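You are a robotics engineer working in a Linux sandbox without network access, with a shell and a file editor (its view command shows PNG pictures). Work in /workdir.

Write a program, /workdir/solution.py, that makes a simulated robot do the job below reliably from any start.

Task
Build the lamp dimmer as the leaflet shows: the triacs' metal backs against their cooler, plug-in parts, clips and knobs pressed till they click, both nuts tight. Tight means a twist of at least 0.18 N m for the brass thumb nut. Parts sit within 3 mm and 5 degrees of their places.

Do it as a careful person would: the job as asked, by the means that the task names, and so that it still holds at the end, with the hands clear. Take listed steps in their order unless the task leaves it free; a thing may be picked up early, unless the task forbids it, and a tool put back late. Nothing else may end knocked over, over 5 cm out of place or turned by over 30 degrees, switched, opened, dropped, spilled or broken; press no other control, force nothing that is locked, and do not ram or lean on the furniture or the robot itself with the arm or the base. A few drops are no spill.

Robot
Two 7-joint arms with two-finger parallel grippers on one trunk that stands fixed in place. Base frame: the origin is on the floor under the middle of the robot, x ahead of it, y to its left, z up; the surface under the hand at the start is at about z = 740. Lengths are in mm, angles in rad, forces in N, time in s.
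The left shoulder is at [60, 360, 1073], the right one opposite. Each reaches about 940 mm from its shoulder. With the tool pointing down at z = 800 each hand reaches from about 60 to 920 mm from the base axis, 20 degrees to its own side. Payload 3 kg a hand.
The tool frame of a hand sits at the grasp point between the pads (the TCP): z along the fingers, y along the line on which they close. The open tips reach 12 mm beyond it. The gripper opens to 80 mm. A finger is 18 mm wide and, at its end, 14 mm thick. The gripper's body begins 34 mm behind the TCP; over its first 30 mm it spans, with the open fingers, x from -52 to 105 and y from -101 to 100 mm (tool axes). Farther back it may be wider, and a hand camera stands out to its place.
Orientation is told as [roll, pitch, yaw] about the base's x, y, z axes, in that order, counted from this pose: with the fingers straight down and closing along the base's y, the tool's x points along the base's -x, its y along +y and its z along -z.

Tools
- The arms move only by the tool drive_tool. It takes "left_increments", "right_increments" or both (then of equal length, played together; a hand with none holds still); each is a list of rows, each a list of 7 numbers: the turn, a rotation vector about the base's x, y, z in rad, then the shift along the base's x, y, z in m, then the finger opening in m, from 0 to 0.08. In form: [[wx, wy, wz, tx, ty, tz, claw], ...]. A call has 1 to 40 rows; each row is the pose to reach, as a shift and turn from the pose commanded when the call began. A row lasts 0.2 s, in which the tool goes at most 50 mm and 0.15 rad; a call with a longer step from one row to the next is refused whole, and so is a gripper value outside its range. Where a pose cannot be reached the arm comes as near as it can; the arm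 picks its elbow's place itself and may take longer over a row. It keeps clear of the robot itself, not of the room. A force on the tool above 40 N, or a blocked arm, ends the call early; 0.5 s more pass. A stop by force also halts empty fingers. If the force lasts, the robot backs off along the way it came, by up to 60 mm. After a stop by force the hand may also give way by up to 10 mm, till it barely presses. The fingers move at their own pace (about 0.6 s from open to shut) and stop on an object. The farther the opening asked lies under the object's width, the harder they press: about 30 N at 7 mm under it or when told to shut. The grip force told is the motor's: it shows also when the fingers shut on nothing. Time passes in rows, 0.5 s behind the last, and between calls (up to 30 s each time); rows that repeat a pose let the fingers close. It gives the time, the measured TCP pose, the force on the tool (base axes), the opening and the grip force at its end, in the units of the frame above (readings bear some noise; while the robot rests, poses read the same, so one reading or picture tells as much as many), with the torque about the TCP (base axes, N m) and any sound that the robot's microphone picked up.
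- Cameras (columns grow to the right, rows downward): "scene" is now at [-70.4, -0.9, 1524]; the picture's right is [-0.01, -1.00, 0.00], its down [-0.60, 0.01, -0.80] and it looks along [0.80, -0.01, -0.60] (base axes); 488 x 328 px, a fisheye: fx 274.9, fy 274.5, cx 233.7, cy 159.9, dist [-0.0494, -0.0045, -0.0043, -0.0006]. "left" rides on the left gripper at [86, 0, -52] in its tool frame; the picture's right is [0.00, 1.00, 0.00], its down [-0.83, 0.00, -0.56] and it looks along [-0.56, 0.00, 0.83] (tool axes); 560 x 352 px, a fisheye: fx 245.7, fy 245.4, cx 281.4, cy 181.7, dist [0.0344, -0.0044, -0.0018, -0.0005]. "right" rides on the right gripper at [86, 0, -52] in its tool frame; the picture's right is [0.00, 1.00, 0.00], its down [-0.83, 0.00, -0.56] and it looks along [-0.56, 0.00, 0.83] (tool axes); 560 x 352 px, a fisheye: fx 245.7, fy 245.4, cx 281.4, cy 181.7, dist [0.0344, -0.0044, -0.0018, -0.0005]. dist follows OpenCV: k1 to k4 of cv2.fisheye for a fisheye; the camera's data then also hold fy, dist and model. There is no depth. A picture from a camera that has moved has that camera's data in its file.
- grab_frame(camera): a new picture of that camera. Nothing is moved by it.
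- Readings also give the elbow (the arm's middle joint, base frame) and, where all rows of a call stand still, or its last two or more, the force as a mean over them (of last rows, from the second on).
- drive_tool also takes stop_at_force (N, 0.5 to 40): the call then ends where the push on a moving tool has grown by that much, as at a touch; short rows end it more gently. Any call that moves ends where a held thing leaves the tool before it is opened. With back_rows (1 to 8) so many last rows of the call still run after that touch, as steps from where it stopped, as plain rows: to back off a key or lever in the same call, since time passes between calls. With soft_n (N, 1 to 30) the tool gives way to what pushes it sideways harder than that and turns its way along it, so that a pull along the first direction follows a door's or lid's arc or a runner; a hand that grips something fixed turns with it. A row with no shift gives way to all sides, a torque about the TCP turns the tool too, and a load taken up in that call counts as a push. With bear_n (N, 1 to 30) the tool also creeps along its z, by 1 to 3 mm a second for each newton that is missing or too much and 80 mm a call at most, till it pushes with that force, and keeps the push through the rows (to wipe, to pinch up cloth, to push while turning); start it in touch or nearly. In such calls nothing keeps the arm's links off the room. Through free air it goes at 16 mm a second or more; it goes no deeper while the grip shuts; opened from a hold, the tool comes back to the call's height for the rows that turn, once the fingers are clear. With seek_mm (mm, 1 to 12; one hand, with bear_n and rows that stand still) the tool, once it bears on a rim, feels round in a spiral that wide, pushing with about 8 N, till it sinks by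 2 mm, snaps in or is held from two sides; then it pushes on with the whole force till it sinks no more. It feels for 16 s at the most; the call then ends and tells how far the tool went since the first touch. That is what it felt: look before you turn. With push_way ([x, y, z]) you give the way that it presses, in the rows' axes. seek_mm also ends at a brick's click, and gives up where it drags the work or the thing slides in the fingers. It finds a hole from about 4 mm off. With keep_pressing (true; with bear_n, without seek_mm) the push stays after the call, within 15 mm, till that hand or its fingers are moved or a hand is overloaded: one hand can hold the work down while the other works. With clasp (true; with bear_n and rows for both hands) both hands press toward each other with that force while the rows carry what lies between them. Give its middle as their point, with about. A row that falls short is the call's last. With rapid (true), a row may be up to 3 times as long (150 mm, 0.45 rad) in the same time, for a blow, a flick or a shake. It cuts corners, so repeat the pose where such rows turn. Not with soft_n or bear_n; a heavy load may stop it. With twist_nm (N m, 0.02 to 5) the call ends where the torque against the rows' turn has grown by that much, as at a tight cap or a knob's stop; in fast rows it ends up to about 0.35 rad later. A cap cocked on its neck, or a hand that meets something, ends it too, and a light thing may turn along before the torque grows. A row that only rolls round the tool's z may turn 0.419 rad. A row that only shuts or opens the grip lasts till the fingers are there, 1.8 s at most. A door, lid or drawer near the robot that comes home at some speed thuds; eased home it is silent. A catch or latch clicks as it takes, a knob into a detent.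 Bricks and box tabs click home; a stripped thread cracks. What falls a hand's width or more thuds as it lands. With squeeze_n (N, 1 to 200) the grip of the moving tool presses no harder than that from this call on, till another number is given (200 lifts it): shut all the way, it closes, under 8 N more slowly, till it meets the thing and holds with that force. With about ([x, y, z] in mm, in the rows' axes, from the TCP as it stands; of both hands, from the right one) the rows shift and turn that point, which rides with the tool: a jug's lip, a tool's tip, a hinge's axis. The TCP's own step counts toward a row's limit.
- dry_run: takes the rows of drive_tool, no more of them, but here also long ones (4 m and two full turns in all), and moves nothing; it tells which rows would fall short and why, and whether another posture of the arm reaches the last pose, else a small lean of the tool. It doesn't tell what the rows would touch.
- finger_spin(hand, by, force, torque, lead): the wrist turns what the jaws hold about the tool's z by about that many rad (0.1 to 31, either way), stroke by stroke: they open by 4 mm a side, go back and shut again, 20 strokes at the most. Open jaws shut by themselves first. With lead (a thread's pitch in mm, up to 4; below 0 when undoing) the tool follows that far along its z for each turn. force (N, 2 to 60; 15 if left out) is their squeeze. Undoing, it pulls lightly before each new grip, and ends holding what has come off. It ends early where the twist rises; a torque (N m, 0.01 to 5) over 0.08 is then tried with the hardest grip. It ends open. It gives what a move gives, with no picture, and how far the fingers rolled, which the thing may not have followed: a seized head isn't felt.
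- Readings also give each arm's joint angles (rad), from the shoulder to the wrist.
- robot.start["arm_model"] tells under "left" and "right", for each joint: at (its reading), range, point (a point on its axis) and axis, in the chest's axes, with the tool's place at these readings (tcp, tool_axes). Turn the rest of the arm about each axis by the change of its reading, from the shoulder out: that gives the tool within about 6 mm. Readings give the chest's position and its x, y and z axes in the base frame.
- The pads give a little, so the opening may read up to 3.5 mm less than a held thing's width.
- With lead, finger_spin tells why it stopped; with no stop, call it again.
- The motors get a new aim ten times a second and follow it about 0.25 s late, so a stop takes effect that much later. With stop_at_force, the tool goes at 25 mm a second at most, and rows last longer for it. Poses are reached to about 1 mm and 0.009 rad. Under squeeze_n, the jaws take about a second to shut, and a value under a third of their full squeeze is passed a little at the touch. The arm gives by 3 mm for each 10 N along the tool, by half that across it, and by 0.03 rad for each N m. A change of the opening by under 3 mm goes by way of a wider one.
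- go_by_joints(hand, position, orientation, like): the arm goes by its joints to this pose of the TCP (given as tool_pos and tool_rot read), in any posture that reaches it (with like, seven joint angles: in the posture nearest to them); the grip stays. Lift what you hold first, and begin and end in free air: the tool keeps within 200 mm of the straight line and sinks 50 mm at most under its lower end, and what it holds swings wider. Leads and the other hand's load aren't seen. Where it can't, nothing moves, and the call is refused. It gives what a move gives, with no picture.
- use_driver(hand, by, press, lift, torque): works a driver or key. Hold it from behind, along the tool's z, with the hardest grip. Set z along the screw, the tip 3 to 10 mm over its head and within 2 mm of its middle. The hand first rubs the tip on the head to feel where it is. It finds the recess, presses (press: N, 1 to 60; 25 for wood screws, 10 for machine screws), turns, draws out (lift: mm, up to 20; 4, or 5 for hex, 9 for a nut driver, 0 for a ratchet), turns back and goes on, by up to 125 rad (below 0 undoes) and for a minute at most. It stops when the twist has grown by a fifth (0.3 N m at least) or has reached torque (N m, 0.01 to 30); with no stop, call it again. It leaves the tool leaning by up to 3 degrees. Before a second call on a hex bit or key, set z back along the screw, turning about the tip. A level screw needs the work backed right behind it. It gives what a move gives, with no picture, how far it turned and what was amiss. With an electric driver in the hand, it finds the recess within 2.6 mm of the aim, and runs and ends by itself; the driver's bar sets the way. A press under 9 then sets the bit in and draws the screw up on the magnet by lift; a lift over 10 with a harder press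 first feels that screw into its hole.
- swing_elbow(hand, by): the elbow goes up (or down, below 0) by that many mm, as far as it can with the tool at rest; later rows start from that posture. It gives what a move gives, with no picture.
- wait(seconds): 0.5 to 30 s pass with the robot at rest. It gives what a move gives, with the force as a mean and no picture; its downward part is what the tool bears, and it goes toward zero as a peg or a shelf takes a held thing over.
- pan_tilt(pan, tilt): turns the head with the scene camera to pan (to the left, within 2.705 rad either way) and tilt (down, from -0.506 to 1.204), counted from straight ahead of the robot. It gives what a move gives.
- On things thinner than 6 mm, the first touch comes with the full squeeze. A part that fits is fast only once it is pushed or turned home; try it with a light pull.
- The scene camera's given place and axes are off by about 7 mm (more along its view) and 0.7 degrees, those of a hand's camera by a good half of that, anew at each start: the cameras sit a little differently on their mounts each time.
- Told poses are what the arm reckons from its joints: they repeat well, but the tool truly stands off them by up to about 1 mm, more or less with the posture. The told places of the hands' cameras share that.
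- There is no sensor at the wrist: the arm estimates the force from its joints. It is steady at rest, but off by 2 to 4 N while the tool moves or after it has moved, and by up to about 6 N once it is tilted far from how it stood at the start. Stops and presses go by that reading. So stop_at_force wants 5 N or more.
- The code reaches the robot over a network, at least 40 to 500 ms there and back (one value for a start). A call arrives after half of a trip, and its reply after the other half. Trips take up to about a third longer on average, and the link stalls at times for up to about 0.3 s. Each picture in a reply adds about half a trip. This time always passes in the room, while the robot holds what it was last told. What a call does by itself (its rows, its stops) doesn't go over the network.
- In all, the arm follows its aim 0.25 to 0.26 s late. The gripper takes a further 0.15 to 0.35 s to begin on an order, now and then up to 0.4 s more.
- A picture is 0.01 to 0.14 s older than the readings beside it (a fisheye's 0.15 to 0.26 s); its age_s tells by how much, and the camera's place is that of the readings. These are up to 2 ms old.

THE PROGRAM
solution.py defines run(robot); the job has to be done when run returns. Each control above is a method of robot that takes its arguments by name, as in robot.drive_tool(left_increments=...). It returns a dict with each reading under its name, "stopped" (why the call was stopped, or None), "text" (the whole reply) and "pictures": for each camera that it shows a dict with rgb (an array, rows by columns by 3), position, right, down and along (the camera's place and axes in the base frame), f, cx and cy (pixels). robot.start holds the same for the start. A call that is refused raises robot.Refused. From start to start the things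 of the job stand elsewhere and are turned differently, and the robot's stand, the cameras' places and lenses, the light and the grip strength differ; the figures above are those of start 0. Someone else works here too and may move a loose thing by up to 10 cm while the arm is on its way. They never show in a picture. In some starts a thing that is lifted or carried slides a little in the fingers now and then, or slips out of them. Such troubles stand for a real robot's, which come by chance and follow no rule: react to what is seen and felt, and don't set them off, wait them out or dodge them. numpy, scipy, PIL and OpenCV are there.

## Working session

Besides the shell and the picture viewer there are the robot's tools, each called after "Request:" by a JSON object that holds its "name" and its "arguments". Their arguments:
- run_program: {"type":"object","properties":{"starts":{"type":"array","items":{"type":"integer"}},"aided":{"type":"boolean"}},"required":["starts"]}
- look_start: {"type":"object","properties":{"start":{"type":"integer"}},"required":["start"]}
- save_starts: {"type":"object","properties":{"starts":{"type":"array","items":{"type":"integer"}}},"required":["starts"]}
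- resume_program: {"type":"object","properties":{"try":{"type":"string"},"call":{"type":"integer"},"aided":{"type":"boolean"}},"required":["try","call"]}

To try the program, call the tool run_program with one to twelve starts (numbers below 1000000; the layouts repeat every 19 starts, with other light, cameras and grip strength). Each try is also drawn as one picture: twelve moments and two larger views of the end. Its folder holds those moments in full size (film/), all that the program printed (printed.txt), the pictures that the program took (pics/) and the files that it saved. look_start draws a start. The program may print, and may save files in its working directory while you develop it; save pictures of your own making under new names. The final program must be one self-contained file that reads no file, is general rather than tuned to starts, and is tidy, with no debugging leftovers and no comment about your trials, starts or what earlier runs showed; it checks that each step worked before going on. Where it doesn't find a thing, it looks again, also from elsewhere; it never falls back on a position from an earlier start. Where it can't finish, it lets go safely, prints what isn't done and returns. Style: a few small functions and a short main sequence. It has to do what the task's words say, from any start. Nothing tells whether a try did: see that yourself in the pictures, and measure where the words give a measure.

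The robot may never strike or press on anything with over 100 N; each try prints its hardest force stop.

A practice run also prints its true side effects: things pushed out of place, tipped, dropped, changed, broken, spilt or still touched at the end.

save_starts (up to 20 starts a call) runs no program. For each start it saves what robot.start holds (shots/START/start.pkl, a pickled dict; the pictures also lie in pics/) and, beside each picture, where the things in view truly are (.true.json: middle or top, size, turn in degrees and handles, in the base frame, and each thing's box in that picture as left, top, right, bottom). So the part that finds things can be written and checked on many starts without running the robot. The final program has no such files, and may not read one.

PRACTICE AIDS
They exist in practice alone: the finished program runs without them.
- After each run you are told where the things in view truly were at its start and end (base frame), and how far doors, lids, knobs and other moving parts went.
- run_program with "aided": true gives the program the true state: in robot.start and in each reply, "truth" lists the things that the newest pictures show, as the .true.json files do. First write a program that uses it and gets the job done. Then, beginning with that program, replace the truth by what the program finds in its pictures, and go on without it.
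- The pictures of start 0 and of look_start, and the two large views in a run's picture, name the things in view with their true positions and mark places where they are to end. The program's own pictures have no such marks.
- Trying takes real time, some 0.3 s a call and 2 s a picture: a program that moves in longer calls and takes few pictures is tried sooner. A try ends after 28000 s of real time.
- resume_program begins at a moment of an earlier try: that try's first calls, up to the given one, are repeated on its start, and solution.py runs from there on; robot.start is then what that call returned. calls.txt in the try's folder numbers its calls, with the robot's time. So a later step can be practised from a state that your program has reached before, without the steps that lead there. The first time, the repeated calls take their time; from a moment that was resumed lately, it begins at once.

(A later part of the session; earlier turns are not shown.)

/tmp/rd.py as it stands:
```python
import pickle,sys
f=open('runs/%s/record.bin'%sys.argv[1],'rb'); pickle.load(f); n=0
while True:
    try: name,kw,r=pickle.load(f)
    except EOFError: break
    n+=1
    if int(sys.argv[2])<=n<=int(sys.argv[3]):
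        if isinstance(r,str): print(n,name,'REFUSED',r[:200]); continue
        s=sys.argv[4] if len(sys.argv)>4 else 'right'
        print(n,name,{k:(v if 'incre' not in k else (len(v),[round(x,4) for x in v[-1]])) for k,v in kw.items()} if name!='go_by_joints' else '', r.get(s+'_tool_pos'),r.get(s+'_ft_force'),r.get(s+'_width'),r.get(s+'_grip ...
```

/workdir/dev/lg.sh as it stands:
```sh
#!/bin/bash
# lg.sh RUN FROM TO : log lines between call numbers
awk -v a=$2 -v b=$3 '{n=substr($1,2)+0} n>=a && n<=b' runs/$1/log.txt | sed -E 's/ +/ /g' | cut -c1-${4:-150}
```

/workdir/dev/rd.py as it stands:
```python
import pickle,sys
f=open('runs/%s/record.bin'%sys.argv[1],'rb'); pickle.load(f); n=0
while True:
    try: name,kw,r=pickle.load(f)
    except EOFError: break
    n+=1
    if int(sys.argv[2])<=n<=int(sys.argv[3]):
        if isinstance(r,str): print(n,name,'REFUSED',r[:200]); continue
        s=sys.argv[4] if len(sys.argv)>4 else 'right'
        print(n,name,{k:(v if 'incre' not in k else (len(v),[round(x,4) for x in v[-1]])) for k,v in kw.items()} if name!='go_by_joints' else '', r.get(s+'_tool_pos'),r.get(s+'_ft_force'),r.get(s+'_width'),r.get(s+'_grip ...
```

```bash
cd /workdir; dev/lg.sh 021_start36 100 520 170 | grep -v "in_hand\|grasp [a-z]* [0-9]" | head -70; echo ....; dev/lg.sh 021_start40 0 9999 170 | grep -v "in_hand\|grasp [a-z]* [0-9]\|clear_hands" | grep -n "TROUBLE\|FORCED\|SURVEY\|\[ t=\|hand_over\|HEARD" | cut -c1-200 | head -120
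```

```text
[124] SURVEY cool(299,-106) cove(-326,139) chok(-345,-59) capa(-203,86) nut(254,-183) chok(-172,-184) nut(328,-174) capa(-385,-92) fuse(-112,-108) knob(-295,-85) knob(-15
[128] 11 study triac 3.6/0.55 [1330] true [-0.3, 0.2, -0.0] tilt 63/64
[128] NO PLAN
[128] remedies 5.7:[0, 80] 5.7:[27, 75] 5.9:[-27, 75] 6.9:[-51, 61] 7.5:[26, 15] 10.8:[13, 8]
[134] shove right [27. 75. -0.] h 39.5 tilt 0 went 79
[134] TROUBLE the triac had no room to be taken
[134] -- clear_hands
[142] 12 study triac -0.6/0.30 [-192, -243, -258] true [-62.0, 24.3, 3.4] tilt 115/69
[144] 13 study triac -1.9/0.28 [-505, -554, -616] true [-40.7, 28.0, -13.9] tilt 115/77
[177] SURVEY cool(299,-106) cove(-326,139) chok(-345,-59) nut(328,-173) capa(-203,86) chok(-172,-184) nut(254,-182) fuse(-113,-108) capa(-386,-91) knob(-295,-85) knob(-16
[181] 14 study triac 3.6/0.63 [1279, 1110] true [0.4, -0.5, -0.5] tilt 115/116
[181] plan 4.3+3.1 right w16/25 tilt 16 [ 0. -9. 1.] -> left w5 place tilt 0 [-0. 0. 29.]
[192] -- hand_over
[229] push 7 N went 13.6 of 18.7 off [0.3 0.4 3.1] F [-0. 1. -0.] w 3.8 stop 
[230] push 15 N went 2.5 of 7.1 off [0.5 0.3 0.6] F [-2. 2. 8.] w 3.8 snap
[234] 23 put_in triac 3.2/0.78 moved 0.6 mm 0.2 deg true [0.4, -0.7, -0.2] tilt 2/0
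[234] misfit [0.1 0.4 1. ] 0.1 1.0170623931564933
[234] TRIAC [ t=445 ]
[239] 24 study triac 1.4/0.47 [291, 287, 255] true [-0.3, -0.3, -12.7] tilt 0/174
[241] 25 study triac 2.0/0.49 [467, 320] true [-0.2, -0.3, -2.7] tilt 0/2
[241] plan 1.5+1.7 right w5/14 tilt 11 [ 1. 0. 18.] place tilt 10 [ 1. 0. 18.]
[255] FORCED DROP triac [ -3. -1. 123.]
[256] TROUBLE forced drop
[256] -- clear_hands
[292] SURVEY cool(299,-105) cove(-327,139) chok(-345,-59) nut(328,-173) capa(-203,86) nut(254,-182) capa(-386,-91) chok(-172,-184) fuse(-112,-108) knob(-295,-85) knob(-15
[297] 28 study triac 2.8/0.63 [960, 877] true [0.2, 0.6, -0.8] tilt 90/89
[300] 29 study triac 2.4/0.47 [806, 763] true [0.1, 0.7, 0.3] tilt 90/89
[303] 30 study triac 2.9/0.55 [936] true [0.2, 0.5, -0.9] tilt 90/92
[303] NO PLAN
[303] remedies 24.5:fuse 25.1:knob
[309] 31 study fuse 3.6/0.67 [1891] true [0.3, 0.2, 0.9] tilt 90/91
[321] -- put_down
[325] push 6 N went 12.9 of 33.0 off [ -2.9 -265.2 -31.5] F [ 0. -1. 1.] w 23.2 stop 
[327] TROUBLE the triac had no room to be taken
[327] -- clear_hands
[335] 34 study triac 4.2/0.70 [1664] true [-0.1, 0.9, -0.5] tilt 90/91
[335] NO PLAN
[335] remedies 25.1:knob
[342] 35 study knob 3.0/0.71 [1730] true [-0.2, 0.5, -0.5] tilt 0/1
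[353] -- put_down
[358] push 6 N went 12.7 of 33.0 off [-157.9 -101.3 -36.3] F [ 0. -1. 2.] w 21.8 stop 
[360] TROUBLE the triac had no room to be taken
[360] -- clear_hands
[395] SURVEY cool(299,-105) cove(-326,139) chok(-345,-59) nut(328,-173) capa(-204,86) nut(254,-182) chok(-172,-184) capa(-386,-91) fuse(240,20) knob(-295,-85) knob(79,-13
[401] 38 study triac 3.7/0.70 [1327] true [0.1, 0.7, -0.5] tilt 90/91
[401] NO PLAN
[401] remedies 
[401] TROUBLE the triac had no room to be taken
[401] -- clear_hands
[408] 39 study triac 1.9/0.61 [568] true [0.2, 0.8, 3.0] tilt 90/107
[408] NO PLAN
[408] remedies 25.0:clip
[413] 40 study clip 2.8/0.58 [921] true [0.0, -0.0, 0.3] tilt 0/1
[424] -- put_down
[427] push 6 N went 14.1 of 33.0 off [ -45.4 -322.2 -37.4] F [1. 4. 1.] w 13.8 stop 
[429] TROUBLE the triac had no room to be taken
[429] -- clear_hands
[437] 43 study triac 3.9/0.64 [1168] true [0.3, 0.8, -1.1] tilt 90/90
[437] NO PLAN
[437] remedies 25.2:knob
[442] 44 study knob 3.2/0.67 [1742] true [-0.6, -0.2, -0.4] tilt 0/2
[453] -- put_down
[456] push 6 N went 13.1 of 33.0 off [-158.4 -101.3 -35.9] F [0. 2. 1.] w 22.0 stop 
[458] TROUBLE the triac had no room to be taken
[458] -- clear_hands
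[465] 47 study triac 2.1/0.60 [588] true [0.3, 0.7, 3.3] tilt 90/107
[465] NO PLAN
[465] remedies 
[465] TROUBLE the triac had no room to be taken
[465] -- clear_hands
....
1:[32] SURVEY cool(292,-33) boar(326,133) cove(-313,48) chok(-51,-164) chok(-269,-178) nut(373,-109) nut(276,-178) capa(-101,-159) fuse(-369,-55) knob(-139,-87) capa(-155,-
2:[32] BOARD [ t=39 ]
9:[67] TRIAC [ t=120 ]
12:[90] FORCED DROP triac [ 38. 57. 104.]
13:[91] TROUBLE forced drop
14:[127] SURVEY cool(292,-33) cove(-314,47) chok(-51,-164) chok(-269,-178) nut(374,-109) nut(276,-178) capa(-100,-159) fuse(-369,-55) knob(-138,-87) capa(-154,-165) knob(-21
19:[138] TROUBLE the triac had no room to be taken
24:[151] TROUBLE the triac had no room to be taken
25:[186] SURVEY cool(292,-33) cove(-314,47) chok(-269,-178) chok(-52,-164) nut(374,-109) nut(276,-178) capa(-101,-159) fuse(-370,-55) knob(-139,-87) knob(-220,-51) capa(-155
30:[198] TROUBLE the triac had no room to be taken
34:[211] TROUBLE the hand met something on its way to the triac
38:[226] TROUBLE the hand met something on its way to the triac
42:[242] TROUBLE the hand met something on its way to the triac
43:[279] SURVEY cool(292,-33) cove(-314,48) chok(-269,-178) chok(-51,-164) nut(374,-109) nut(276,-178) capa(-101,-159) fuse(-370,-55) knob(-138,-87) capa(-154,-165) knob(-22
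48:[289] TROUBLE the triac had no room to be taken
53:[302] TROUBLE the triac had no room to be taken
58:[315] TROUBLE the triac had no room to be taken
63:[328] TROUBLE the triac had no room to be taken
64:[365] SURVEY cool(292,-33) cove(-314,48) chok(-51,-164) chok(-269,-177) nut(373,-109) nut(276,-178) capa(-100,-159) fuse(-370,-55) capa(-154,-165) knob(-138,-87) knob(-22
69:[375] TROUBLE the triac had no room to be taken
74:[388] TROUBLE the triac had no room to be taken
77:[404] -- hand_over
82:[444] TRIAC [ t=938 ]
89:[487] COOLER [ t=993 ]
98:[528] CLIP [ t=1060 ]
105:[568] CLIP [ t=1115 ]
112:[608] CHOKE [ t=1170 ]
117:[619] TROUBLE the choke had no room to be taken
123:[647] TROUBLE the choke had no room to be taken
126:[668] -- hand_over
128:[692] FORCED DROP choke [ 27. 23. 118.]
129:[693] TROUBLE forced drop
130:[729] SURVEY cove(-314,48) chok(-269,-178) capa(-100,-162) nut(374,-109) nut(276,-178) fuse(-370,-55) knob(-220,-51) capa(-155,-165) knob(-139,-87)
133:[745] -- hand_over
140:[793] CHOKE [ t=1490 ]
141:[827] SURVEY cove(-314,47) capa(-99,-162) nut(374,-109) nut(276,-178) fuse(-370,-55) knob(-138,-87) capa(-155,-165) knob(-220,-51)
142:[859] SURVEY cove(-314,47) capa(-99,-162) nut(374,-109) nut(276,-178) fuse(-369,-55) knob(-139,-87) capa(-155,-166) knob(-220,-51)
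143:[891] SURVEY cove(-314,48) nut(276,-178) capa(-99,-162) nut(373,-109) fuse(-370,-55) knob(-138,-87) capa(-155,-165) knob(-220,-51)
144:[891] TROUBLE no choke is to be seen
145:[925] SURVEY cove(-314,48) capa(-100,-162) nut(373,-109) nut(276,-178) fuse(-370,-55) knob(-139,-87) capa(-155,-165) knob(-220,-51)
146:[957] SURVEY cove(-314,48) capa(-99,-162) nut(373,-109) nut(276,-178) fuse(-369,-55) capa(-155,-165) knob(-139,-87) knob(-220,-51)
147:[989] SURVEY cove(-314,47) nut(277,-178) capa(-100,-162) nut(373,-109) fuse(-370,-55) knob(-139,-87) knob(-220,-51) capa(-155,-165)
148:[989] TROUBLE no choke is to be seen
149:[1023] SURVEY cove(-314,48) capa(-99,-162) nut(374,-109) nut(276,-178) fuse(-370,-55) knob(-138,-87) capa(-155,-165) knob(-219,-51)
150:[1055] SURVEY cove(-314,48) capa(-99,-162) nut(374,-109) nut(276,-178) fuse(-370,-55) capa(-155,-166) knob(-220,-51) knob(-139,-87)
151:[1087] SURVEY cove(-314,48) nut(277,-178) capa(-99,-162) nut(374,-109) fuse(-370,-56) knob(-220,-51) capa(-155,-165) knob(-138,-87)
152:[1087] TROUBLE no choke is to be seen
153:[1121] SURVEY cove(-314,47) capa(-99,-162) nut(374,-109) nut(277,-178) fuse(-370,-55) knob(-139,-87) knob(-220,-51) capa(-155,-165)
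154:[1153] SURVEY cove(-314,48) capa(-99,-162) nut(374,-109) nut(276,-178) fuse(-370,-56) capa(-155,-165) knob(-220,-51) knob(-139,-87)
155:[1185] SURVEY cove(-314,47) nut(276,-178) capa(-100,-162) fuse(-370,-55) knob(-220,-51) nut(374,-109) capa(-155,-166) knob(-139,-87)
156:[1185] TROUBLE no choke is to be seen
157:[1219] SURVEY cove(-314,48) nut(374,-109) capa(-99,-162) nut(277,-178) fuse(-370,-55) knob(-138,-87) knob(-220,-51) capa(-154,-165)
158:[1251] SURVEY cove(-314,47) capa(-99,-162) nut(374,-109) nut(276,-178) fuse(-369,-56) knob(-219,-51) capa(-155,-165) knob(-139,-87)
159:[1283] SURVEY cove(-314,48) nut(373,-109) nut(276,-178) capa(-100,-162) fuse(-370,-55) capa(-155,-166) knob(-220,-51) knob(-139,-87)
160:[1283] TROUBLE no choke is to be seen
161:[1317] SURVEY cove(-314,47) nut(374,-109) capa(-100,-162) nut(276,-178) fuse(-370,-55) knob(-139,-87) capa(-155,-165) knob(-220,-51)
162:[1349] SURVEY cove(-314,47) capa(-99,-162) nut(374,-109) nut(277,-178) fuse(-369,-56) knob(-220,-51) knob(-139,-87) capa(-155,-166)
163:[1381] SURVEY cove(-314,47) nut(277,-178) capa(-99,-162) nut(374,-109) fuse(-370,-56) knob(-139,-87) knob(-220,-51) capa(-155,-166)
164:[1381] TROUBLE no choke is to be seen
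165:[1415] SURVEY cove(-314,47) nut(373,-109) capa(-99,-162) nut(276,-178) fuse(-370,-55) knob(-139,-87) capa(-155,-165) knob(-220,-51)
166:[1447] SURVEY cove(-314,48) capa(-99,-162) nut(374,-109) nut(277,-178) fuse(-370,-55) capa(-155,-166) knob(-139,-87) knob(-220,-51)
167:[1479] SURVEY cove(-314,48) nut(277,-178) capa(-99,-162) fuse(-370,-56) capa(-155,-166) knob(-139,-87) nut(374,-109) knob(-220,-51)
168:[1479] TROUBLE no choke is to be seen
169:[1513] SURVEY cove(-313,48) capa(-100,-162) nut(276,-178) nut(373,-109) fuse(-370,-55) knob(-220,-51) knob(-139,-87) capa(-155,-165)
170:[1545] SURVEY cove(-314,47) nut(373,-109) capa(-99,-162) nut(276,-178) fuse(-370,-55) knob(-220,-51) knob(-138,-87) capa(-155,-165)
171:[1577] SURVEY cove(-314,47) nut(277,-179) capa(-99,-162) nut(374,-110) fuse(-371,-63) capa(-155,-166) knob(-139,-87) knob(-220,-51)
172:[1577] TROUBLE no choke is to be seen
173:[1611] SURVEY cove(-314,47) capa(-99,-162) nut(277,-178) nut(374,-109) fuse(-370,-55) knob(-220,-51) knob(-138,-87) capa(-154,-165)
174:[1643] SURVEY cove(-314,48) capa(-99,-162) nut(373,-109) nut(276,-178) fuse(-370,-56) capa(-155,-166) knob(-220,-51) knob(-138,-87)
175:[1675] SURVEY cove(-314,47) nut(277,-178) capa(-100,-162) nut(374,-109) fuse(-370,-55) capa(-155,-166) knob(-138,-87) knob(-220,-51)
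176:[1675] TROUBLE no choke is to be seen
177:[1709] SURVEY cove(-314,47) capa(-100,-162) nut(276,-178) nut(374,-109) fuse(-370,-56) knob(-220,-51) knob(-139,-87) capa(-155,-165)
178:[1741] SURVEY cove(-314,48) capa(-99,-162) nut(374,-109) nut(276,-178) fuse(-370,-56) capa(-155,-166) knob(-138,-87) knob(-219,-51)
179:[1773] SURVEY cove(-314,47) nut(277,-178) capa(-99,-162) fuse(-370,-55) capa(-155,-166) knob(-220,-51) knob(-138,-87) nut(374,-109)
180:[1773] TROUBLE no choke is to be seen
181:[1807] SURVEY cove(-314,48) capa(-99,-162) nut(373,-109) nut(276,-178) fuse(-370,-55) knob(-220,-51) capa(-155,-166) knob(-139,-87)
182:[1839] SURVEY cove(-314,47) capa(-99,-162) nut(374,-109) nut(276,-178) fuse(-370,-56) knob(-138,-87) capa(-154,-166) knob(-220,-51)
183:[1871] SURVEY cove(-314,47) nut(277,-178) nut(373,-109) capa(-99,-162) fuse(-370,-56) knob(-220,-51) capa(-155,-166) knob(-139,-87) chok(28,11)
186:[1890] FORCED DROP choke [ 88. -12. 101.]
187:[1891] TROUBLE forced drop
188:[1926] SURVEY cove(-314,48) chok(167,-6) capa(-99,-162) nut(373,-109) nut(277,-178) fuse(-370,-55) capa(-155,-165) knob(-220,-51) knob(-138,-87)
191:[1942] -- hand_over
193:[1971] TROUBLE the right arm did not get there: it fell short
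201:[1990] FUSE [ t=3515 ]
205:[2005] -- hand_over
207:[2028] FORCED DROP fuse [ 8. -69. 112.]
208:[2029] TROUBLE forced drop
209:[2065] SURVEY cove(-314,48) capa(-99,-162) nut(276,-178) nut(374,-109) fuse(12,-79) knob(-138,-87) knob(-220,-51) capa(-155,-165)
212:[2082] -- hand_over
217:[2127] CAPACITOR [ t=3722 ]
220:[2145] -- hand_over
221:[2152] TROUBLE the capacitor cannot be handed over as it sits
230:[2189] -- hand_over
231:[2210] FORCED DROP capacitor [-13. 7. 107.]
232:[2211] TROUBLE forced drop
233:[2247] SURVEY cove(-314,48) nut(373,-109) nut(277,-178) capa(-12,7) knob(-139,-87) capa(-155,-165) knob(-220,-51)
238:[2261] TROUBLE the capacitor had no room to be taken
239:[2298] SURVEY cove(-314,48) nut(374,-109) nut(276,-178) capa(-16,8) knob(-220,-51) knob(-138,-87) capa(-154,-165)
244:[2311] TROUBLE the capacitor had no room to be taken
254:[2350] TROUBLE the capacitor had no room to be taken
261:[2378] TROUBLE the capacitor had no room to be taken
265:[2385] TROUBLE the capacitor had no room to be taken
266:[2421] SURVEY cove(-314,48) nut(374,-109) nut(276,-178) capa(-18,10) knob(99,-131) capa(-155,-165) knob(-220,-51)
270:[2426] TROUBLE the capacitor had no room to be taken
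274:[2433] TROUBLE the capacitor had no room to be taken
279:[2443] TROUBLE the capacitor had no room to be taken
284:[2453] TROUBLE the capacitor had no room to be taken
285:[2489] SURVEY cove(-314,48) nut(374,-109) nut(276,-178) capa(-18,10) knob(99,-131) knob(-220,-51) capa(-155,-165)
292:[2502] TROUBLE the capacitor had no room to be taken
296:[2509] TROUBLE the capacitor had no room to be taken
301:[2519] TROUBLE the capacitor had no room to be taken
306:[2532] TROUBLE the capacitor had no room to be taken
307:[2569] SURVEY cove(-314,48) nut(374,-109) nut(276,-178) capa(-18,11) knob(100,-131) knob(-220,-51) capa(-155,-165)
312:[2576] TROUBLE the capacitor had no room to be taken
316:[2583] TROUBLE the capacitor had no room to be taken
320:[2590] TROUBLE the capacitor had no room to be taken
326:[2601] TROUBLE the capacitor had no room to be taken
327:[2635] SURVEY cove(-314,48) nut(374,-109) nut(276,-178) capa(-18,11) knob(99,-131) knob(-220,-51) capa(-155,-165)
331:[2640] TROUBLE the capacitor had no room to be taken
332:[2640] TROUBLE a capacitor could not be built in
```

```bash
cd /workdir; cat src/d_kinds.py src/d_search.py
```

```text
# ---------------------------------------------------------------- the kinds of parts

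class Kind:
    """A kind of part.

    It is looked for by a colour, at some heights over the mat, leaning by up to tilt; folds turns about z
    leave it the same. Its seats lie in the board's frame; entry is how far over a seat it first touches."""

    def __init__(self, name, shape, colour, heights, tilt, folds, seats, entry, clicks=False):
        self.name, self.shape, self.colour, self.heights = name, shape, COLOUR[colour], heights
        self.folds, self.entry, self.clicks, self.large = folds, entry, clicks, shape.radius > 60
        self.fastened = clicks or shape is NUT
        self.seats = [shift(seats[0] * side, *seats[1:]) for side in (BOTH if seats[0] else (1,))]
        self.same = np.array([turn('z', 360 * k / folds) for k in range(folds)])
        marks = np.vstack([s.corners for s in shape.solids if s.colour == colour][:1 if colour == 'green' else None])
        self.mark = (marks.min(0) + marks.max(0)) / 2
        self.reach = np.sqrt(np.sort(np.ptp(marks, axis=0))[1:].prod()) / 3.5
        step = 8 if self.large else 20
        ups = np.vstack([[0, 0, 1], directions(41000 // step ** 2)])
        ups = np.array([frame(up) for up in ups[ups[:, 2] >= np.cos(np.radians(tilt))]])
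        spins = [turn('z', angle) for angle in range(0, 360 // folds, step)]
        self.turns = (ups[:, None] @ spins).reshape(-1, 4, 4) @ shift(*-self.mark)


# In the order of the leaflet.
KINDS = {kind.name: kind for kind in (
    Kind('board', BOARD, 'green', (8, 45), 50, 1, (0, 0, 0), 68),
    Kind('triac', TRIAC, 'slate', (-2, 26), 180, 1, (22, 26, 14), 12, clicks=True),
    Kind('cooler', COOLER, 'black', (8, 26), 180, 1, (0, 41.3, 0), 21),
    Kind('clip', CLIP, 'blue', (-2, 8), 180, 2, (22, 27.7, 22.4), 13, clicks=True),
    Kind('choke', CHOKE, 'coil', (-2, 8, 17), 180, 2, (58, -4, 9.9), 8, clicks=True),
    Kind('fuse', FUSE, 'red', (-2, 8, 17), 180, 2, (0, -43, 9.4), 8, clicks=True),
    Kind('capacitor', CAPACITOR, 'yellow', (-2, 8, 17), 180, 2, (21, -11, 9.8), 8, clicks=True),
    Kind('cover', COVER, 'black', (86, 130, 175), 30, 1, (0, 0, -9.8), 83),
    Kind('nut', NUT, 'brass', (-2, 8), 180, 18, (85, 0, 57.4), 9),
    Kind('knob', KNOB, 'black', (-2, 8), 180, 18, (40, -43, 60.2), 13, clicks=True))}


class Part(Thing):
    """A part of the dimmer, with how well the pictures agreed with its pose."""

    def __init__(self, kind, T):
        super().__init__(kind.shape, T)
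        self.kind, self.pressed, self.score, self.colour_fit, self.edge_fit = kind, False, 0, 0, 0

    @property
    def mark(self):
        return apply(self.T, self.kind.mark[None])[0]

    @property
    def fit(self):
        return self.edge_fit + self.colour_fit / 8

    @property
    def is_there(self):
        return self.edge_fit > .22 and self.colour_fit > .4 and self.fit > .5


class Ground:
    """The heights of the fixed things, to tell how well a pose rests on them."""

    def __init__(self, kit):
        grid = lattice(np.arange(-600., 600, 2), np.arange(-300., 500, 2), 200.).reshape(-1, 3) + [1, 1, 0]
        things = [Thing(shape, np.eye(4)) for shape in (KIT, *HOLDERS)]
        depth = cast(things, grid, np.tile([0., 0, -1], (len(grid), 1)))[0]
        height = np.maximum(200 - depth, -8).reshape(600, 400)
        self.low, self.high = cv2.erode(height, np.ones((4, 4))), cv2.dilate(height, np.ones((5, 5)))
        self.kit, self.back = kit, inv(kit)

    def prior(self, shape):
        """A cost for poses that sink into the ground or hang over it; pins may stick in foam."""
        points = shape.wire[::len(shape.wire) // 120 + 1]

        def cost(poses):
            x, y, z = np.moveaxis(apply(self.back @ poses, points), -1, 0)
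            cell = np.clip(x / 2 + 300, 0, 599).astype(int), np.clip(y / 2 + 150, 0, 399).astype(int)
            sunk = (np.minimum(self.low[cell], np.where(points[:, 2] < -1.7, 0, 99)) - z).max(1)
            hung = (z - self.high[cell]).min(1)
            return -min(shape.radius, 25) * (np.clip(sunk - .7, 0, 20) * 3 + np.clip(hung - 1.2, 0, 4) * 1.5)
        return cost


CUBE = np.array([pose(axes=axes) for axes in Rotation.create_group('O').as_matrix()])


def settle(kind, poses, patches, views, things, prior, *leeway):
    """Lays the first few different poses exactly on the edges; returns them as parts, best first."""
    reaches = (14, 10, 7, 5, 3, 2, 2) if kind.large else (6, 4, 3, 2, 2) if kind.shape is COOLER else (3, 2, 2)
    parts = []
    for _ in range(3):
        if len(poses):
            T, evidence = measure(Thing(kind.shape, poses[0]), views, things, *leeway, reaches=reaches)
            poses = poses[apart(poses[:, None] @ kind.same, poses[0])[1].min(1) > 15]
            part, (gain, area) = Part(kind, T), fitness(kind.shape, patches, T[None])[:, 0]
            part.score = gain + prior(T[None])[0]
            part.colour_fit, part.edge_fit = gain / (area + 20), evidence.sum() / (len(evidence) + 10)
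            parts.append(part)
    parts.sort(key=lambda part: -part.score * (part.edge_fit if kind.large else 1))
    return parts[:1] + [part for part in parts if apart(part.T @ kind.same, parts[0].T)[1].min() > 25]


def track(part, views, things, mm=1., degrees=2., axes=np.eye(4)):
    """The part where the views show it: likely within the spreads of where it was, but maybe several times as far."""
    patches = [Patch(view, part.middle, part.shape.radius + 8 * np.max(mm) + 4, things) for view in views]
    centre, spread = pose(part.middle, axes[:3, :3]), spreads(mm, degrees)

    def prior(poses):
        change = inv(centre) @ poses @ inv(part.T) @ centre
        step = np.c_[change[:, :3, 3], Rotation.from_matrix(change[:, :3, :3]).as_rotvec()]
        return -1.5 * part.shape.radius * np.log1p((step / spread) ** 2 / 2).sum(1)

    same = settle(part.kind, part.T[None], patches, views, things, prior, mm, np.divide(degrees, 2), axes)[0]
    if part.kind.large:
        return same
    widest = np.max(mm), np.max(degrees)
    steps = RANDOM.normal(size=(800, 6)) * spread ** 2 / spreads(*widest) * np.linspace(0, 6, 800)[:, None]
    poses, _ = climb(part.shape, patches, centre @ nudge(steps) @ inv(centre) @ part.T, *widest, prior, 5, 14)
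    moved = settle(part.kind, poses, patches, views, things, prior, mm, np.divide(degrees, 2), axes)[0]
    return moved if moved.score > same.score and moved.edge_fit > .8 * same.edge_fit else same


def scan(kind, place, views, things, prior):
    """Rough poses, in any turn, of a part whose coloured body lies near a place; also their scores and the patches."""
    radius = norm(kind.shape.corners - kind.mark).max() + kind.reach + 6
    patches = [Patch(view, place, radius, things) for view in views]
    degrees, rounds = (5, 24) if kind.large else (12, 12)
    poses, scores = climb(kind.shape, patches, shift(*place) @ kind.turns, kind.reach * .6, degrees, prior, 8, rounds)
    return poses, scores, patches


def discover(guess, views, things, prior):
    """The likely poses of a part that lies near a guess, in any turn, as parts."""
    kind, large = guess.kind, guess.kind.large
    poses, _, patches = scan(kind, guess.mark, views, things, prior)
    flips = shift(*kind.mark) @ (np.array([turn('z', 0), turn('z', 180)]) if large else CUBE) @ shift(*-kind.mark)
    starts = [poses, poses[0] @ flips, guess.T @ flips, shift(*Part(kind, poses[0]).mark) @ kind.turns]
    poses, _ = climb(kind.shape, patches, np.vstack(starts), kind.reach * .3, 4 if large else 9, prior, 14, 20)
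    return settle(kind, poses, patches, views, things, prior)


def warm_places(kinds, views, things, kit, levels):
    """Places where the kinds' colours show in all views and nothing known explains them."""
    xs, ys = np.arange(-560., 560, 3), np.arange(-200., 290, 3)
    planes = {z: apply(kit, lattice(xs, ys, z)) for kind in kinds for z in kind.heights + levels}
    heat, weights = {(kind, z): 0 for kind in kinds for z in kind.heights + levels}, dict.fromkeys(planes, .05)
    for view in views:
        grid = np.stack(np.meshgrid(*(np.arange(0., size, 2) for size in view.rgb.shape[1::-1])), -1)
        _, depth, gain = gains(view, view.rays(grid), things)
        for z, points in planes.items():
            where, far = (view.project(points) / 2).astype(np.float32), norm(points - view.eye)
            in_sight = cv2.remap(depth.reshape(grid.shape[:2]), where, None, cv2.INTER_NEAREST) > far - 25
            weight = in_sight * (250 / far) ** 3
            weights[z] = weights[z] + weight
            for kind in (kind for kind in kinds if (kind, z) in heat):
                warmth = np.maximum(gain[:, kind.colour], -.5).reshape(grid.shape[:2])
                heat[kind, z] += weight * cv2.remap(warmth, where, None, cv2.INTER_LINEAR)
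    sky = points.reshape(-1, 3) + [0, 0, 400 - z]
    roof = 400 - cast(things, sky, np.tile([0., 0, -1], (len(sky), 1)))[0].reshape(len(xs), len(ys))
    for kind in kinds:
        for heights in [[z] for z in kind.heights] if kind.large else [kind.heights + levels]:
            maps = np.array([cv2.GaussianBlur(heat[kind, z] / weights[z], None, kind.reach / 4)
                             * (roof < z + 5) * (z in kind.heights or roof > 11) for z in heights])
            top, reach = maps.max(0), 2 * int(kind.reach / 2) + 3
            peaks = np.argwhere((top == cv2.dilate(top, np.ones((reach, reach)))) & (top > .1))
            for i, j in sorted(peaks, key=lambda peak: -top[tuple(peak)])[:2 * len(kind.seats) + 8]:
                yield kind, planes[heights[maps[:, i, j].argmax()]][i, j]


def best_views(views, place, things, count):
    """The nearest views in which nothing known hides a place."""
    def hidden(view):
        return cast(things + view.hands, view.eye, unit(place - view.eye)[None])[0][0] < norm(place - view.eye) - 15
    return sorted((view for view in views if view.shows(view.project(place), 15) and not hidden(view)),
                  key=lambda view: norm(place - view.eye))[:count]


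def spot(wanted, views, things, ground, levels=(), ruled_out=()):
    """Finds parts of the wanted kinds, which are listed once for each part; on the kit also at more levels."""
    guesses, found, wanted = [], [], list(wanted)
    for kind, place in warm_places(list(dict.fromkeys(wanted)), views, things, ground.kit, levels):
        near = best_views(views, place, things, 5)
        if near:
            poses, score, _ = scan(kind, place, near, things, ground.prior(kind.shape))
            guesses.append((score[0], Part(kind, poses[0]), near))
    doubtful = []

    def take(part):
        false = [other for other in ruled_out if other.kind is part.kind]
        if part.kind in wanted and not overlaps(part, found + things + false):
            wanted.remove(part.kind)
            found.append(part)

    for score, part, near in sorted(guesses, key=lambda guess: -guess[0]):
        on_table = abs(apply(ground.back, part.middle[None])[0, 0]) < 590 - .6 * part.shape.radius
        if part.kind in wanted and score > 100 and on_table and not overlaps(part, found):
            part = discover(part, near, things + found, ground.prior(part.shape))[0]
            if part.is_there and part.edge_fit > .38:
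                take(part)
            elif part.is_there:
                doubtful.append(part)
    for part in sorted(doubtful, key=lambda part: -part.edge_fit):
        take(part)
    return found


def overlaps(part, others):
    """Whether a pose is taken by another part, or is that of a picture on the leaflet."""
    parts = [other for other in others if isinstance(other, Part) and other.shape is not COVER]
    leaflet = [other for other in others if other.shape is LEAFLET]
    return (any(norm(part.middle - other.middle) < 10 for other in parts)
            or gaps(part.shape, part.T[None], parts)[0] < -3
            or gaps(part.shape, part.T[None], leaflet)[0] < (-12 if part.kind.large else 4))


# ---------------------------------------------------------------- finding by colours

def tones(rgb):
    return np.log(np.maximum(rgb, 0) + .05) @ np.float32([[1 / 3, .5, -.25], [1 / 3, 0, .5], [1 / 3, -.5, -.25]])


def likeness(rgb):
    """The log likelihood of each colour under each material."""
    roots = np.zeros((len(TINT), 3, 3), np.float32)
    roots[:, [0, 1, 1, 2, 2, 2], [0, 0, 1, 0, 1, 2]] = SPREAD
    scale = inv(roots)
    scaled = (tones(rgb) @ scale.reshape(-1, 3).T).reshape(len(rgb), len(TINT), 3)
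    off = scaled - (scale @ tones(TINT)[..., None])[..., 0]
    return -4 * np.log1p(np.einsum('nck,nck->nc', off, off) / 5) - np.log(np.linalg.det(roots))


def gains(view, rays, things):
    """For a table of rays: the colours, how far the known things are, and how much better each material fits."""
    pixels = view.project(view.eye + rays)
    table, shown = view.colours(pixels), np.flatnonzero(view.shows(pixels))
    rgb = table.reshape(-1, 3)[shown]
    depth, gain = np.zeros(table.size // 3, np.float32), np.zeros((table.size // 3, len(TINT)), np.float32)
    depth[shown], known = cast(things + view.hands, view.eye, rays.reshape(-1, 3)[shown])
    flat = np.isin(known, (COLOUR['mat'], COLOUR['table']))
    light = np.median(rgb[flat].sum(1) / TINT[known[flat]].sum(1)) if flat.sum() > 200 else .75
    likely = likeness(rgb / np.float32(np.clip(light, .6, 1.3)))
    anything, ground = (likely[:, [COLOUR[name] for name in names.split()]].max(1)
                        for names in ('unknown grey black slate white mat table', 'unknown mat table pink'))
    as_known = np.maximum(likely[np.arange(len(known)), known], ground - 1.5)
    expected = np.where(known == COLOUR['unknown'], anything, as_known)
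    gain[shown] = np.clip(likely - expected[:, None], -3, 3)
    return table, depth, gain


def ridges(rgb):
    """The picture's edges as complex numbers: up to 1 in size, at twice the angle of the edge's normal."""
    tone = cv2.GaussianBlur(np.log(np.maximum(rgb, 0) + .15), None, .8)
    down, across = np.gradient(tone, axis=(0, 1))
    edge = ((across + 1j * down) ** 2).mean(-1).astype(np.complex64)
    size = np.abs(edge)
    return (edge / (size + .025 ** 2 + .5 * (cv2.dilate(size, np.ones((5, 5))) - size))).ravel()


def thin_lines(rgb, width):
    """A gain for pins, which may have any colour: how far each pixel stands out from those round it."""
    tone = np.clip(np.log(cv2.GaussianBlur(np.maximum(rgb, 0), None, .7) + .15) * 90 + 180, 0, 255).astype(np.uint8)
    apart_by = norm(tone - cv2.medianBlur(tone, int(width * 1.6) * 2 + 3).astype(np.float32))
    return (np.clip(apart_by, 4, 20).ravel() - 8) * .8


class Patch:
    """The gains and the edges in a square cut out of a view round a place."""

    def __init__(self, view, centre, radius, things):
        far = norm(centre - view.eye)
        half = radius / np.sqrt(max(far ** 2 - radius ** 2, radius ** 2 / 3))
        self.size = int(np.clip(2 * half * view.focal[0], 16, 160))
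        self.focal, self.weight = self.size / 2 / half, min(150 / far, 1.2) ** 2
        camera = shift(*view.eye) @ frame(centre - view.eye)
        grid = (np.arange(self.size) + .5 - self.size / 2) / self.focal
        rays = unit(np.stack([*np.meshgrid(grid, grid), np.ones((self.size, self.size))], -1))
        rgb, depth, self.gain = gains(view, rays @ camera[:3, :3].T, things)
        self.gain[:, COLOUR['pin']] = thin_lines(rgb, 1.6 * self.focal / far)
        self.depth = (depth * rays[..., 2].ravel() + 2).astype(np.float32)
        self.back, self.edges = inv(camera), ridges(rgb)

    def find(self, local, points):
        """Where the points show at each pose: as slopes and as pixels, and whether nothing known hides them."""
        x, y, z = turned(local, points) + local[:, :, 3].T[..., None]
        x, y = x / z, y / z
        column, row = (np.clip(a * self.focal + self.size / 2, 0, self.size - 1).astype(np.int32) for a in (x, y))
        pixel = row * self.size + column
        return x, y, pixel, z < self.depth[pixel]

    def score(self, shape, poses, sharp):
        """For each pose: the gain summed over the area shown, the edges found along the rims shown, and that area."""
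        local = (self.back @ poses)[:, :3].astype(np.float32)
        sight = ((-np.einsum('nc,nck->nk', local[:, :, 3], local[:, :, :3]) - shape.middle) @ SIGHTS.T).argmax(1)
        points, colours, shown = shape.skin
        _, _, pixel, free = self.find(local, points)
        area = shown[sight] * free
        total = np.einsum('ns,ns->n', area, self.gain.ravel()[pixel * len(TINT) + colours])
        if sharp:
            points, tangents, shown = shape.rims
            (x, y, pixel, free), (u, v, w) = self.find(local, points), turned(local, tangents)
            u, v, edge = u - x * w, v - y * w, self.edges[pixel]
            agree = ((v * v - u * u) * edge.real - 2 * u * v * edge.imag) / (u * u + v * v + 1e-9)
            total += sharp * np.einsum('ns,ns->n', shown[sight] * free, np.maximum(agree, 0) ** 2 - .25)
        return self.weight * np.array([total, area.sum(1)])


def turned(local, vectors):
    return (local[:, :, :3].swapaxes(0, 1).reshape(-1, 3) @ vectors.T.astype(np.float32)).reshape(3, len(local), -1)


def fitness(shape, patches, poses, sharp=10):
    return sum(patch.score(shape, poses, sharp) for patch in patches) / sum(patch.weight for patch in patches)


def climb(shape, patches, poses, mm, degrees, prior=lambda poses: 0, keep=12, rounds=20):
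    """Improves the best of some poses by random steps; returns them, best first, with their scores."""
    centre = shift(*shape.middle)
    score = fitness(shape, patches, poses, 0)[0] + prior(poses)
    for k, scale in enumerate(np.geomspace(1, .12, rounds)):
        best = np.argsort(-score)[:int(keep * max(1, 12 * .7 ** k))]
        poses, count = poses[best], max(6, 20 * keep // len(best))
        steps = RANDOM.normal(size=(len(poses), count, 6)) * np.repeat([mm, np.radians(degrees)], 3) * scale
        steps *= RANDOM.random(steps.shape) < .6
        steps[:, 0] = 0
        moves = nudge(steps.reshape(-1, 6)).reshape(-1, count, 4, 4)
        trials = (poses[:, None] @ centre @ moves @ inv(centre)).reshape(-1, 4, 4)
        scores = (fitness(shape, patches, trials, 10 * (k > 1))[0] + prior(trials)).reshape(-1, count)
        poses, score = trials[np.arange(len(poses)) * count + scores.argmax(1)], scores.max(1)
    return poses[np.argsort(-score)], np.sort(score)[::-1]
```

```bash
cd /workdir; sed -n 60,200p dev/lib.py; dev/lg.sh 021_start40 1868 1992 170; python3 dev/rd.py 021_start40 1960 1973 right | cut -c1-330
```

```text
def tilt_yaw(T): return np.degrees(np.arccos(np.clip(T[2,2],-1,1))),np.degrees(np.arctan2(T[1,0],T[0,0]))

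def stream(f):
    f=open(f,'rb')
    while True:
        try: yield pickle.load(f)
        except (EOFError,pickle.UnpicklingError): return
def unmeta(m):
    k,T=m
    return Part(KINDS[k],T) if isinstance(k,str) else Thing([KIT,TABLE,WALL,LEAFLET,LINK,*HOLDERS][k],T) if isinstance(k,int) else Thing(hand(round(k*2)/2),T)
def cases(d,want=lambda c:True):
    rec=open(d+'/record.bin','rb')
    for c in stream(d+'/cases.bin'):
        c['kind']=c['part'] and c['part'][0]
        if not want(c): continue
        V=[]
        for m in c['views']:
            rec.seek(m['at']); v=View(pickle.load(rec)[2]['pictures'][m['side']],m['T'],[unmeta(h) for h in m['hands']],m['white']); v.tool=m['tool']; v.side=m['side']; V.append(v)
        c['views']=V; c['things']=[unmeta(t) for t in c['things']]; c['part']=c['part'] and unmeta(c['part']); c['kit']=c['things'][0].T
        yield c
def terr(p,truth):
    c=[t for t in truth or [] if NAMES.get(t['name'])==p.kind.name]
    if not c: return np.full(3,np.nan),np.nan
    t=min(c,key=lambda t:norm(p.middle-t['centre'])); return np.array(t['centre'])-p.middle,tilt_yaw(p.T)[0]-t['tilt']
class FakeRobot:
    class Refused(Exception): pass
    def __init__(s,start): s.start=start
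def light(d):
    """the record without pictures"""
    f=d+'/light.pkl'
    if not os.path.exists(f):
        L=stream(d+'/record.bin'); start=next(L); out=[]
        for name,kw,r in L:
            if not isinstance(r,str): r.pop('pictures',None)
            out.append((name,kw,r))
        pickle.dump((start,out),open(f,'wb'))
    return pickle.load(open(f,'rb'))
def load_state(start,f):
    S=pickle.load(open(f,'rb')); cell=Cell(FakeRobot(start)); cell.set_kit(S['kit']); cell.leaflet=[Thing(LEAFLET,S['leaflet'])]
    for name,T,b in S['parts']:
        p=Part(KINDS[name],T); (cell.built if b else cell.loose).append(p)
    for a,(m,w,q,T,aim,width,op) in zip(cell.arms,S['arms']): a.mount,a.white,a.q,a.T,a.aim,a.width,a.opening=m,w,q,T,aim,width,op
    cell.call=S['call']; return cell
[1871] SURVEY cove(-314,47) nut(277,-178) nut(373,-109) capa(-99,-162) fuse(-370,-56) knob(-220,-51) capa(-155,-166) knob(-139,-87) chok(28,11)
[1875] 92 study choke 2.3/0.43 [1298] true [-0.3, -0.4, -0.1] tilt 54/53
[1875] plan 4.8+4.6 right w25/34 tilt 24 [ 6. -5. 25.] place tilt 32 [ 6. -5. 25.]
[1878] 93 grasp choke 2.2/0.43 moved 2.7 mm 3.7 deg true [-1.7, -1.4, 1.9] tilt 54/50
[1880] 94 grasp choke 1.9/0.39 moved 1.0 mm 2.4 deg true [-0.5, -0.6, 0.7] tilt 54/53
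[1885] grasp w 24.1 of 25 F [-0. 0. -0.] g 29
[1890] FORCED DROP choke [ 88. -12. 101.]
[1891] TROUBLE forced drop
[1891] -- clear_hands
[1926] SURVEY cove(-314,48) chok(167,-6) capa(-99,-162) nut(373,-109) nut(277,-178) fuse(-370,-55) capa(-155,-165) knob(-220,-51) knob(-138,-87)
[1931] 95 study choke 2.8/0.51 [2041] true [-0.2, -0.5, 0.8] tilt 93/95
[1931] plan 4.6+4.7 right w28/37 tilt 5 [10. -0. -0.] -> left w25 place tilt 10 [-2. 0. 28.]
[1934] 96 grasp choke 3.4/0.74 moved 0.7 mm 1.0 deg true [-0.4, -0.9, 1.2] tilt 93/96
[1936] 97 grasp choke 3.2/0.73 moved 0.2 mm 0.5 deg true [-0.4, -0.6, 0.7] tilt 93/95
[1941] grasp w 27.2 of 28 F [ 0. 1. -1.] g 29
[1942] -- hand_over
[1947] 98 in_hand choke 2.1/0.56 moved 0.6 mm 0.7 deg true [-0.4, -0.3, 0.1] tilt 44/45
[1949] 99 grasp choke 2.4/0.49 moved 0.4 mm 1.2 deg true [-0.5, -0.4, 0.5] tilt 44/44
[1951] 100 grasp choke 2.6/0.50 moved 1.4 mm 2.5 deg true [-0.4, 0.3, 1.6] tilt 44/44
[1956] grasp w 24.1 of 25 F [-1. 1. -2.] g 29
[1962] refused left x g g dq 0.01
[1964] 101 in_hand choke 2.6/0.55 moved 0.5 mm 5.3 deg true [-0.0, 1.7, 2.4] tilt 0/5
[1971] TROUBLE the right arm did not get there: it fell short
[1971] refused right x x d x d dq 0.83
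[1972] NO WATCHER
[1973] 102 in_hand choke 2.8/0.55 moved 0.9 mm 0.3 deg true [-0.1, 0.9, 1.9] tilt 5/0
[1977] 103 in_hand choke 2.9/0.54 moved 1.6 mm 0.3 deg true [0.0, 1.0, 1.6] tilt 5/1
[1981] 104 in_hand choke 2.8/0.53 moved 0.4 mm 0.2 deg true [-0.1, 1.3, 1.9] tilt 5/0
[1985] push 7 N went 9.4 of 14.9 off [ 1. -0.3 3.5] F [ 0. 2. -0.] w 24.1 stop 
[1986] push 15 N went 0.8 of 7.5 off [ 0.7 -0.4 2.7] F [-5. 5. 10.] w 24.1 
[1987] push 28 N went 5.1 of 10.7 off [ 0.9 -2.9 -2.4] F [-7. 3. 18.] w 24.1 snap
[1990] 105 put_in choke 3.0/0.59 moved 1.2 mm 0.2 deg true [0.6, 0.4, 2.9] tilt 0/0
[1990] misfit [ 0.5 -1.7 -2.6] 0.3 -2.6405434663992082
[1990] FUSE [ t=3515 ]
1960 go_by_joints REFUSED it found no way there; nothing moved
1961 go_by_joints  [430.5, -349.9, 1029.6] [0.1, 0.1, -0.1] 36.1 0.1 None 
1962 go_by_joints  [430.4, -349.9, 1029.6] [0.4, -0.2, 0.0] 36.1 0.1 None 
1963 go_by_joints  [430.5, -349.9, 1029.6] [0.6, -0.1, 0.0] 36.1 0.0 None 
1964 grab_frame {'camera': 'left'} None None None None None 
1965 drive_tool {'left_increments': (1, [-0.088, -0.0025, -0.0022, -0.0001, 0.0019, -0.0267, 0.0]), 'stop_at_force': 10} [430.5, -349.9, 1029.6] [0.5, 0.1, -0.2] 36.1 0.1 None 
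1966 drive_tool {'right_increments': (1, [0.0, 0.0, 0.0, 0.0, 0.0, 0.0, 0.08])} [430.5, -349.9, 1029.6] [0.7, -0.1, 0.2] 80.0 0.0 None 
1967 go_by_joints REFUSED it found no way there; nothing moved
1968 go_by_joints REFUSED it found no way there; nothing moved
1969 drive_tool {'right_increments': (9, [0.3591, -0.3811, 0.3823, 0.078, 0.1442, -0.0109, 0.08])} [508.0, -206.0, 1019.2] [1.1, 0.0, -0.9] 80.0 0.1 None 
1970 go_by_joints REFUSED it found no way there; nothing moved
1971 drive_tool {'right_increments': (9, [-0.1616, -0.2643, 0.0489, -0.0022, 0.0331, -0.0568, 0.08])} [507.9, -206.0, 1019.2] [1.3, 0.1, -1.0] 80.0 0.0 None 
1972 go_by_joints  [429.7, -350.8, 1029.3] [-0.5, 0.1, 0.1] 80.0 0.1 None 
1973 grab_frame {'camera': 'left'} None None None None None 
```

```bash
cd /workdir; cat dev/hooks.py | head -120
```

```text
_log = open('log.txt', 'w')
def say(*a):
    print('[%d]' % len(_calls), *a, file=_log, flush=True)
def _truth(part):
    names = dict(board='dimmer board', cover='dimmer cover', cooler='triac cooler', triac='power triac', clip='spring clip', choke='ring choke', fuse='plug-in fuse', capacitor='mains capacitor', nut='brass thumb nut', knob='dimmer knob')
    r = _calls[-1][2] if _calls and not isinstance(_calls[-1][2], str) else {}
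    c = [t for t in r.get('truth') or [] if t['name'] == names[part.kind.name]]
    if not c: return ''
    t = min(c, key=lambda t: norm(part.middle - t['centre']))
    return ' true %s tilt %d/%d' % ((np.array(t['centre']) - part.middle).round(1).tolist(), t['tilt'], round(np.degrees(np.arccos(np.clip(part.T[2, 2], -1, 1)))))
def _hook():
    import sys, os, pickle
    g = globals(); count = [0]
    def overlay(view, things, others, size=240):
        p = things[0]; c = view.project(p.middle); r = float(min(170, p.shape.radius * 1.7 * 245 / norm(view.eye - p.middle)))
        k = size / 2 / r; M = np.array([[k, 0, size / 2 - k * c[0]], [0, k, size / 2 - k * c[1]]])
        im = (255 * np.clip(cv2.warpAffine(view.rgb, M, (size, size), flags=cv2.INTER_CUBIC) * .7, 0, 1) ** .7).astype(np.uint8)
        for t, col in zip(things, [(255, 0, 255), (0, 255, 255), (255, 255, 0)]):
            for q in outline(view, t, [o for o in list(things) + list(others) if o is not t] + view.hands, 300)[1]:
                cv2.circle(im, tuple(np.round((M @ np.r_[q, 1]) * 16).astype(int)), 7, col, -1, cv2.LINE_AA, 4)
        return im
    def snap(name, part, views, things):
        from PIL import Image
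        os.makedirs('ov', exist_ok=True); count[0] += 1
        extra = [t for t in things if t.shape is BOARD and norm(t.middle - part.middle) < 130]
        ims = [overlay(v, [part] + extra, things) for v in views[-3:]]
        txt = '%d %s %s %.1f/%.2f' % (count[0], name, part.kind.name[:5], part.colour_fit, part.edge_fit)
        cv2.putText(ims[0], txt, (3, 14), 0, .45, (255, 255, 0))
        Image.fromarray(np.hstack(ims)).save('ov/%03d_%s_%s.png' % (count[0], name, part.kind.name)); return txt
    cases = open('cases.bin', 'wb')
    shapes = {id(s): k for k, s in enumerate([KIT, TABLE, WALL, LEAFLET, LINK, *HOLDERS])}
    def meta(t):
        return (t.kind.name if isinstance(t, Part) else shapes[id(t.shape)] if id(t.shape) in shapes else float(np.ptp([s.corners[:, 1].mean() for s in t.shape.solids[:8:4]]) - 9.2), t.T.copy())
    def case(what, caller, part, views, things, args, result):
        pickle.dump(dict(n=count[0], what=what, caller=caller, part=part and meta(part), things=[meta(t) for t in things], args=args, result=result,
                         truth=_calls[-1][2].get('truth'), views=[dict(at=v.at, T=v.T, white=v.arm.white, side=v.arm.side, tool=v.tool, hands=[meta(t) for t in v.hands]) for v in views]), cases); cases.flush()
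    look0 = Arm.look
    def look(self, hands):
        v = look0(self, hands); v.at = _calls[-1][1]; return v
    Arm.look = look
    def wrap(name):
        def deco(f):
            old = g[name]
            g[name] = lambda *a, **k: f(old, sys._getframe(1).f_code.co_name, *a, **k)
        return deco
    @wrap('track')
    def _(old, caller, part, views, things, *a, **k):
        r = old(part, views, things, *a, **k)
        say('   %s moved %.1f mm %.1f deg%s' % (snap(caller, r, views, things), norm(r.middle - part.middle), apart(r.T, part.T)[1], _truth(r)))
        case('track', caller, part, views, things, a, r.T); return r
    @wrap('discover')
    def _(old, caller, guess, views, things, prior):
        r = old(guess, views, things, prior)
        if caller != 'spot': say('   %s %s%s' % (snap('study', r[0], views, things), [round(p.score) for p in r], _truth(r[0]))); case('study', caller, guess, views, things, (), r[0].T)
        return r
    @wrap('plan')
    def _(old, caller, cell, part, places):
        o = old(cell, part, places)
        if not o: say('  NO PLAN'); return o
        a, b = o
        say('  plan %.1f+%.1f %s w%d/%d tilt %.0f %s' % (a.cost, b.cost, a.arm.side, a.width, a.opening, tilt(a.tool), a.G[:3, 3].round()) + (' -> %s w%d' % (b.arm.side, b.width) if b.arm is not a.arm else '') + ' place tilt %.0f %s' % (tilt(b.tool), b.G[:3, 3].round()))
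        return o
    @wrap('survey')
    def _(old, caller, cell, *a):
        old(cell, *a); case('survey', caller, None, a[0], cell.fixed + cell.leaflet + cell.built, (), [meta(p) for p in cell.loose]); say('SURVEY', ' '.join('%s(%d,%d)' % (p.kind.name[:4], *apply(inv(cell.kit), p.middle[None])[0, :2]) for p in cell.loose))
    @wrap('build_in')
    def _(old, caller, cell, kind):
        say(kind.name.upper(), '[', 't=%d' % next((c[2]['time'] for c in _calls[::-1] if not isinstance(c[2], str) and 'time' in c[2]), 0), ']')
        pickle.dump(dict(call=len(_calls), kit=cell.kit, leaflet=cell.leaflet[0].T, parts=[(p.kind.name, p.T, p in cell.built) for p in cell.built + cell.loose],
                         arms=[(a.mount, a.white, a.q, a.T, a.aim, a.width, a.opening) for a in cell.arms]), open('state_%02d.pkl' % len(cell.built), 'wb'))
        old(cell, kind)
    @wrap('seat_part')
    def _(old, caller, cell, part, views, seat):
        g['_seat'] = seat; old(cell, part, views, seat)
    @wrap('remedies')
    def _(old, caller, cell, part, views):
        r = old(cell, part, views)
        say('  remedies', ' '.join('%.1f:%s' % (c[0], c[2].kind.name if c[1] is set_aside else (inv(cell.kit)[:3, :3] @ c[5][:3, 3])[:2].round().astype(int).tolist()) for c in sorted(r, key=lambda c: c[0])[:6])); return r
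    @wrap('shove')
    def _(old, caller, cell, part, arm, tool, step):
        m = part.middle; old(cell, part, arm, tool, step)
        say('  shove', arm.side, (inv(cell.kit)[:3, :3] @ step[:3, 3]).round(), 'h %.1f tilt %d went %.0f' % ((tool @ shift(z=12.1))[2, 3] - cell.kit[2, 3], tilt(tool), norm(part.middle - m)))
    @wrap('push')
    def _(old, caller, arm, depth, force):
        z = arm.T[2, 3]; r = old(arm, depth, force)
        say('    push %d N went %.1f of %.1f' % (force, z - arm.T[2, 3], depth), 'off %s' % (arm.held.T - _seat)[:3, 3].round(1) if arm.held else '', 'F', arm.force.round(), 'w', arm.width, 'stop' if arm.reply['stopped'] else '', arm.reply.get('heard', '')); return r
    @wrap('height_in_seat')
    def _(old, caller, part, seat):
        r = old(part, seat)
        if caller in ('put_in', 'insert'): say('  misfit', (part.T - seat)[:3, 3].round(1), apart(part.T @ part.kind.same, seat)[1].min().round(1), r)
        return r
    @wrap('insert')
    def _(old, caller, cell, arm, eyes, seat):
        if len(eyes) < 2: say('  NO WATCHER')
        return old(cell, arm, eyes, seat)
    swing0 = Arm.swing
    def swing(self, q, T=None, splits=3):
        n = len(_calls)
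        try: return swing0(self, q, T, splits)
        finally:
            if splits == 3 and len(_calls) > n + 1: say('    refused', self.side, ' '.join('x' if c[1] is None else c[0][0] for c in _calls[n:]), 'dq %.2f' % np.abs(self.q - q).max())
    Arm.swing = swing
    @wrap('grasp')
    def _(old, caller, cell, part, grip, *a):
        try: old(cell, part, grip, *a)
        finally: say('  grasp w %.1f of %d F %s g %.0f' % (grip.arm.width, grip.width, grip.arm.force.round(), grip.arm.squeeze))
    for name in 'square_up shake_off put_down press_home tighten clear_hands hand_over'.split():
        @wrap(name)
        def _(old, caller, *a, name=name):
            say('  --', name); return old(*a)
    move0 = Arm.move
    def move(self, *a, **k):
        r = move0(self, *a, **k)
        if 'bear_n' in k: say('    bear', k, 'off %s' % (self.held.T - _seat)[:3, 3].round(1) if self.held else '', self.force.round(), r['text'].split('head pan')[1].splitlines()[1:])
        return r
    Arm.move = move
    read0 = Arm.read
    def read(self, reply):
```

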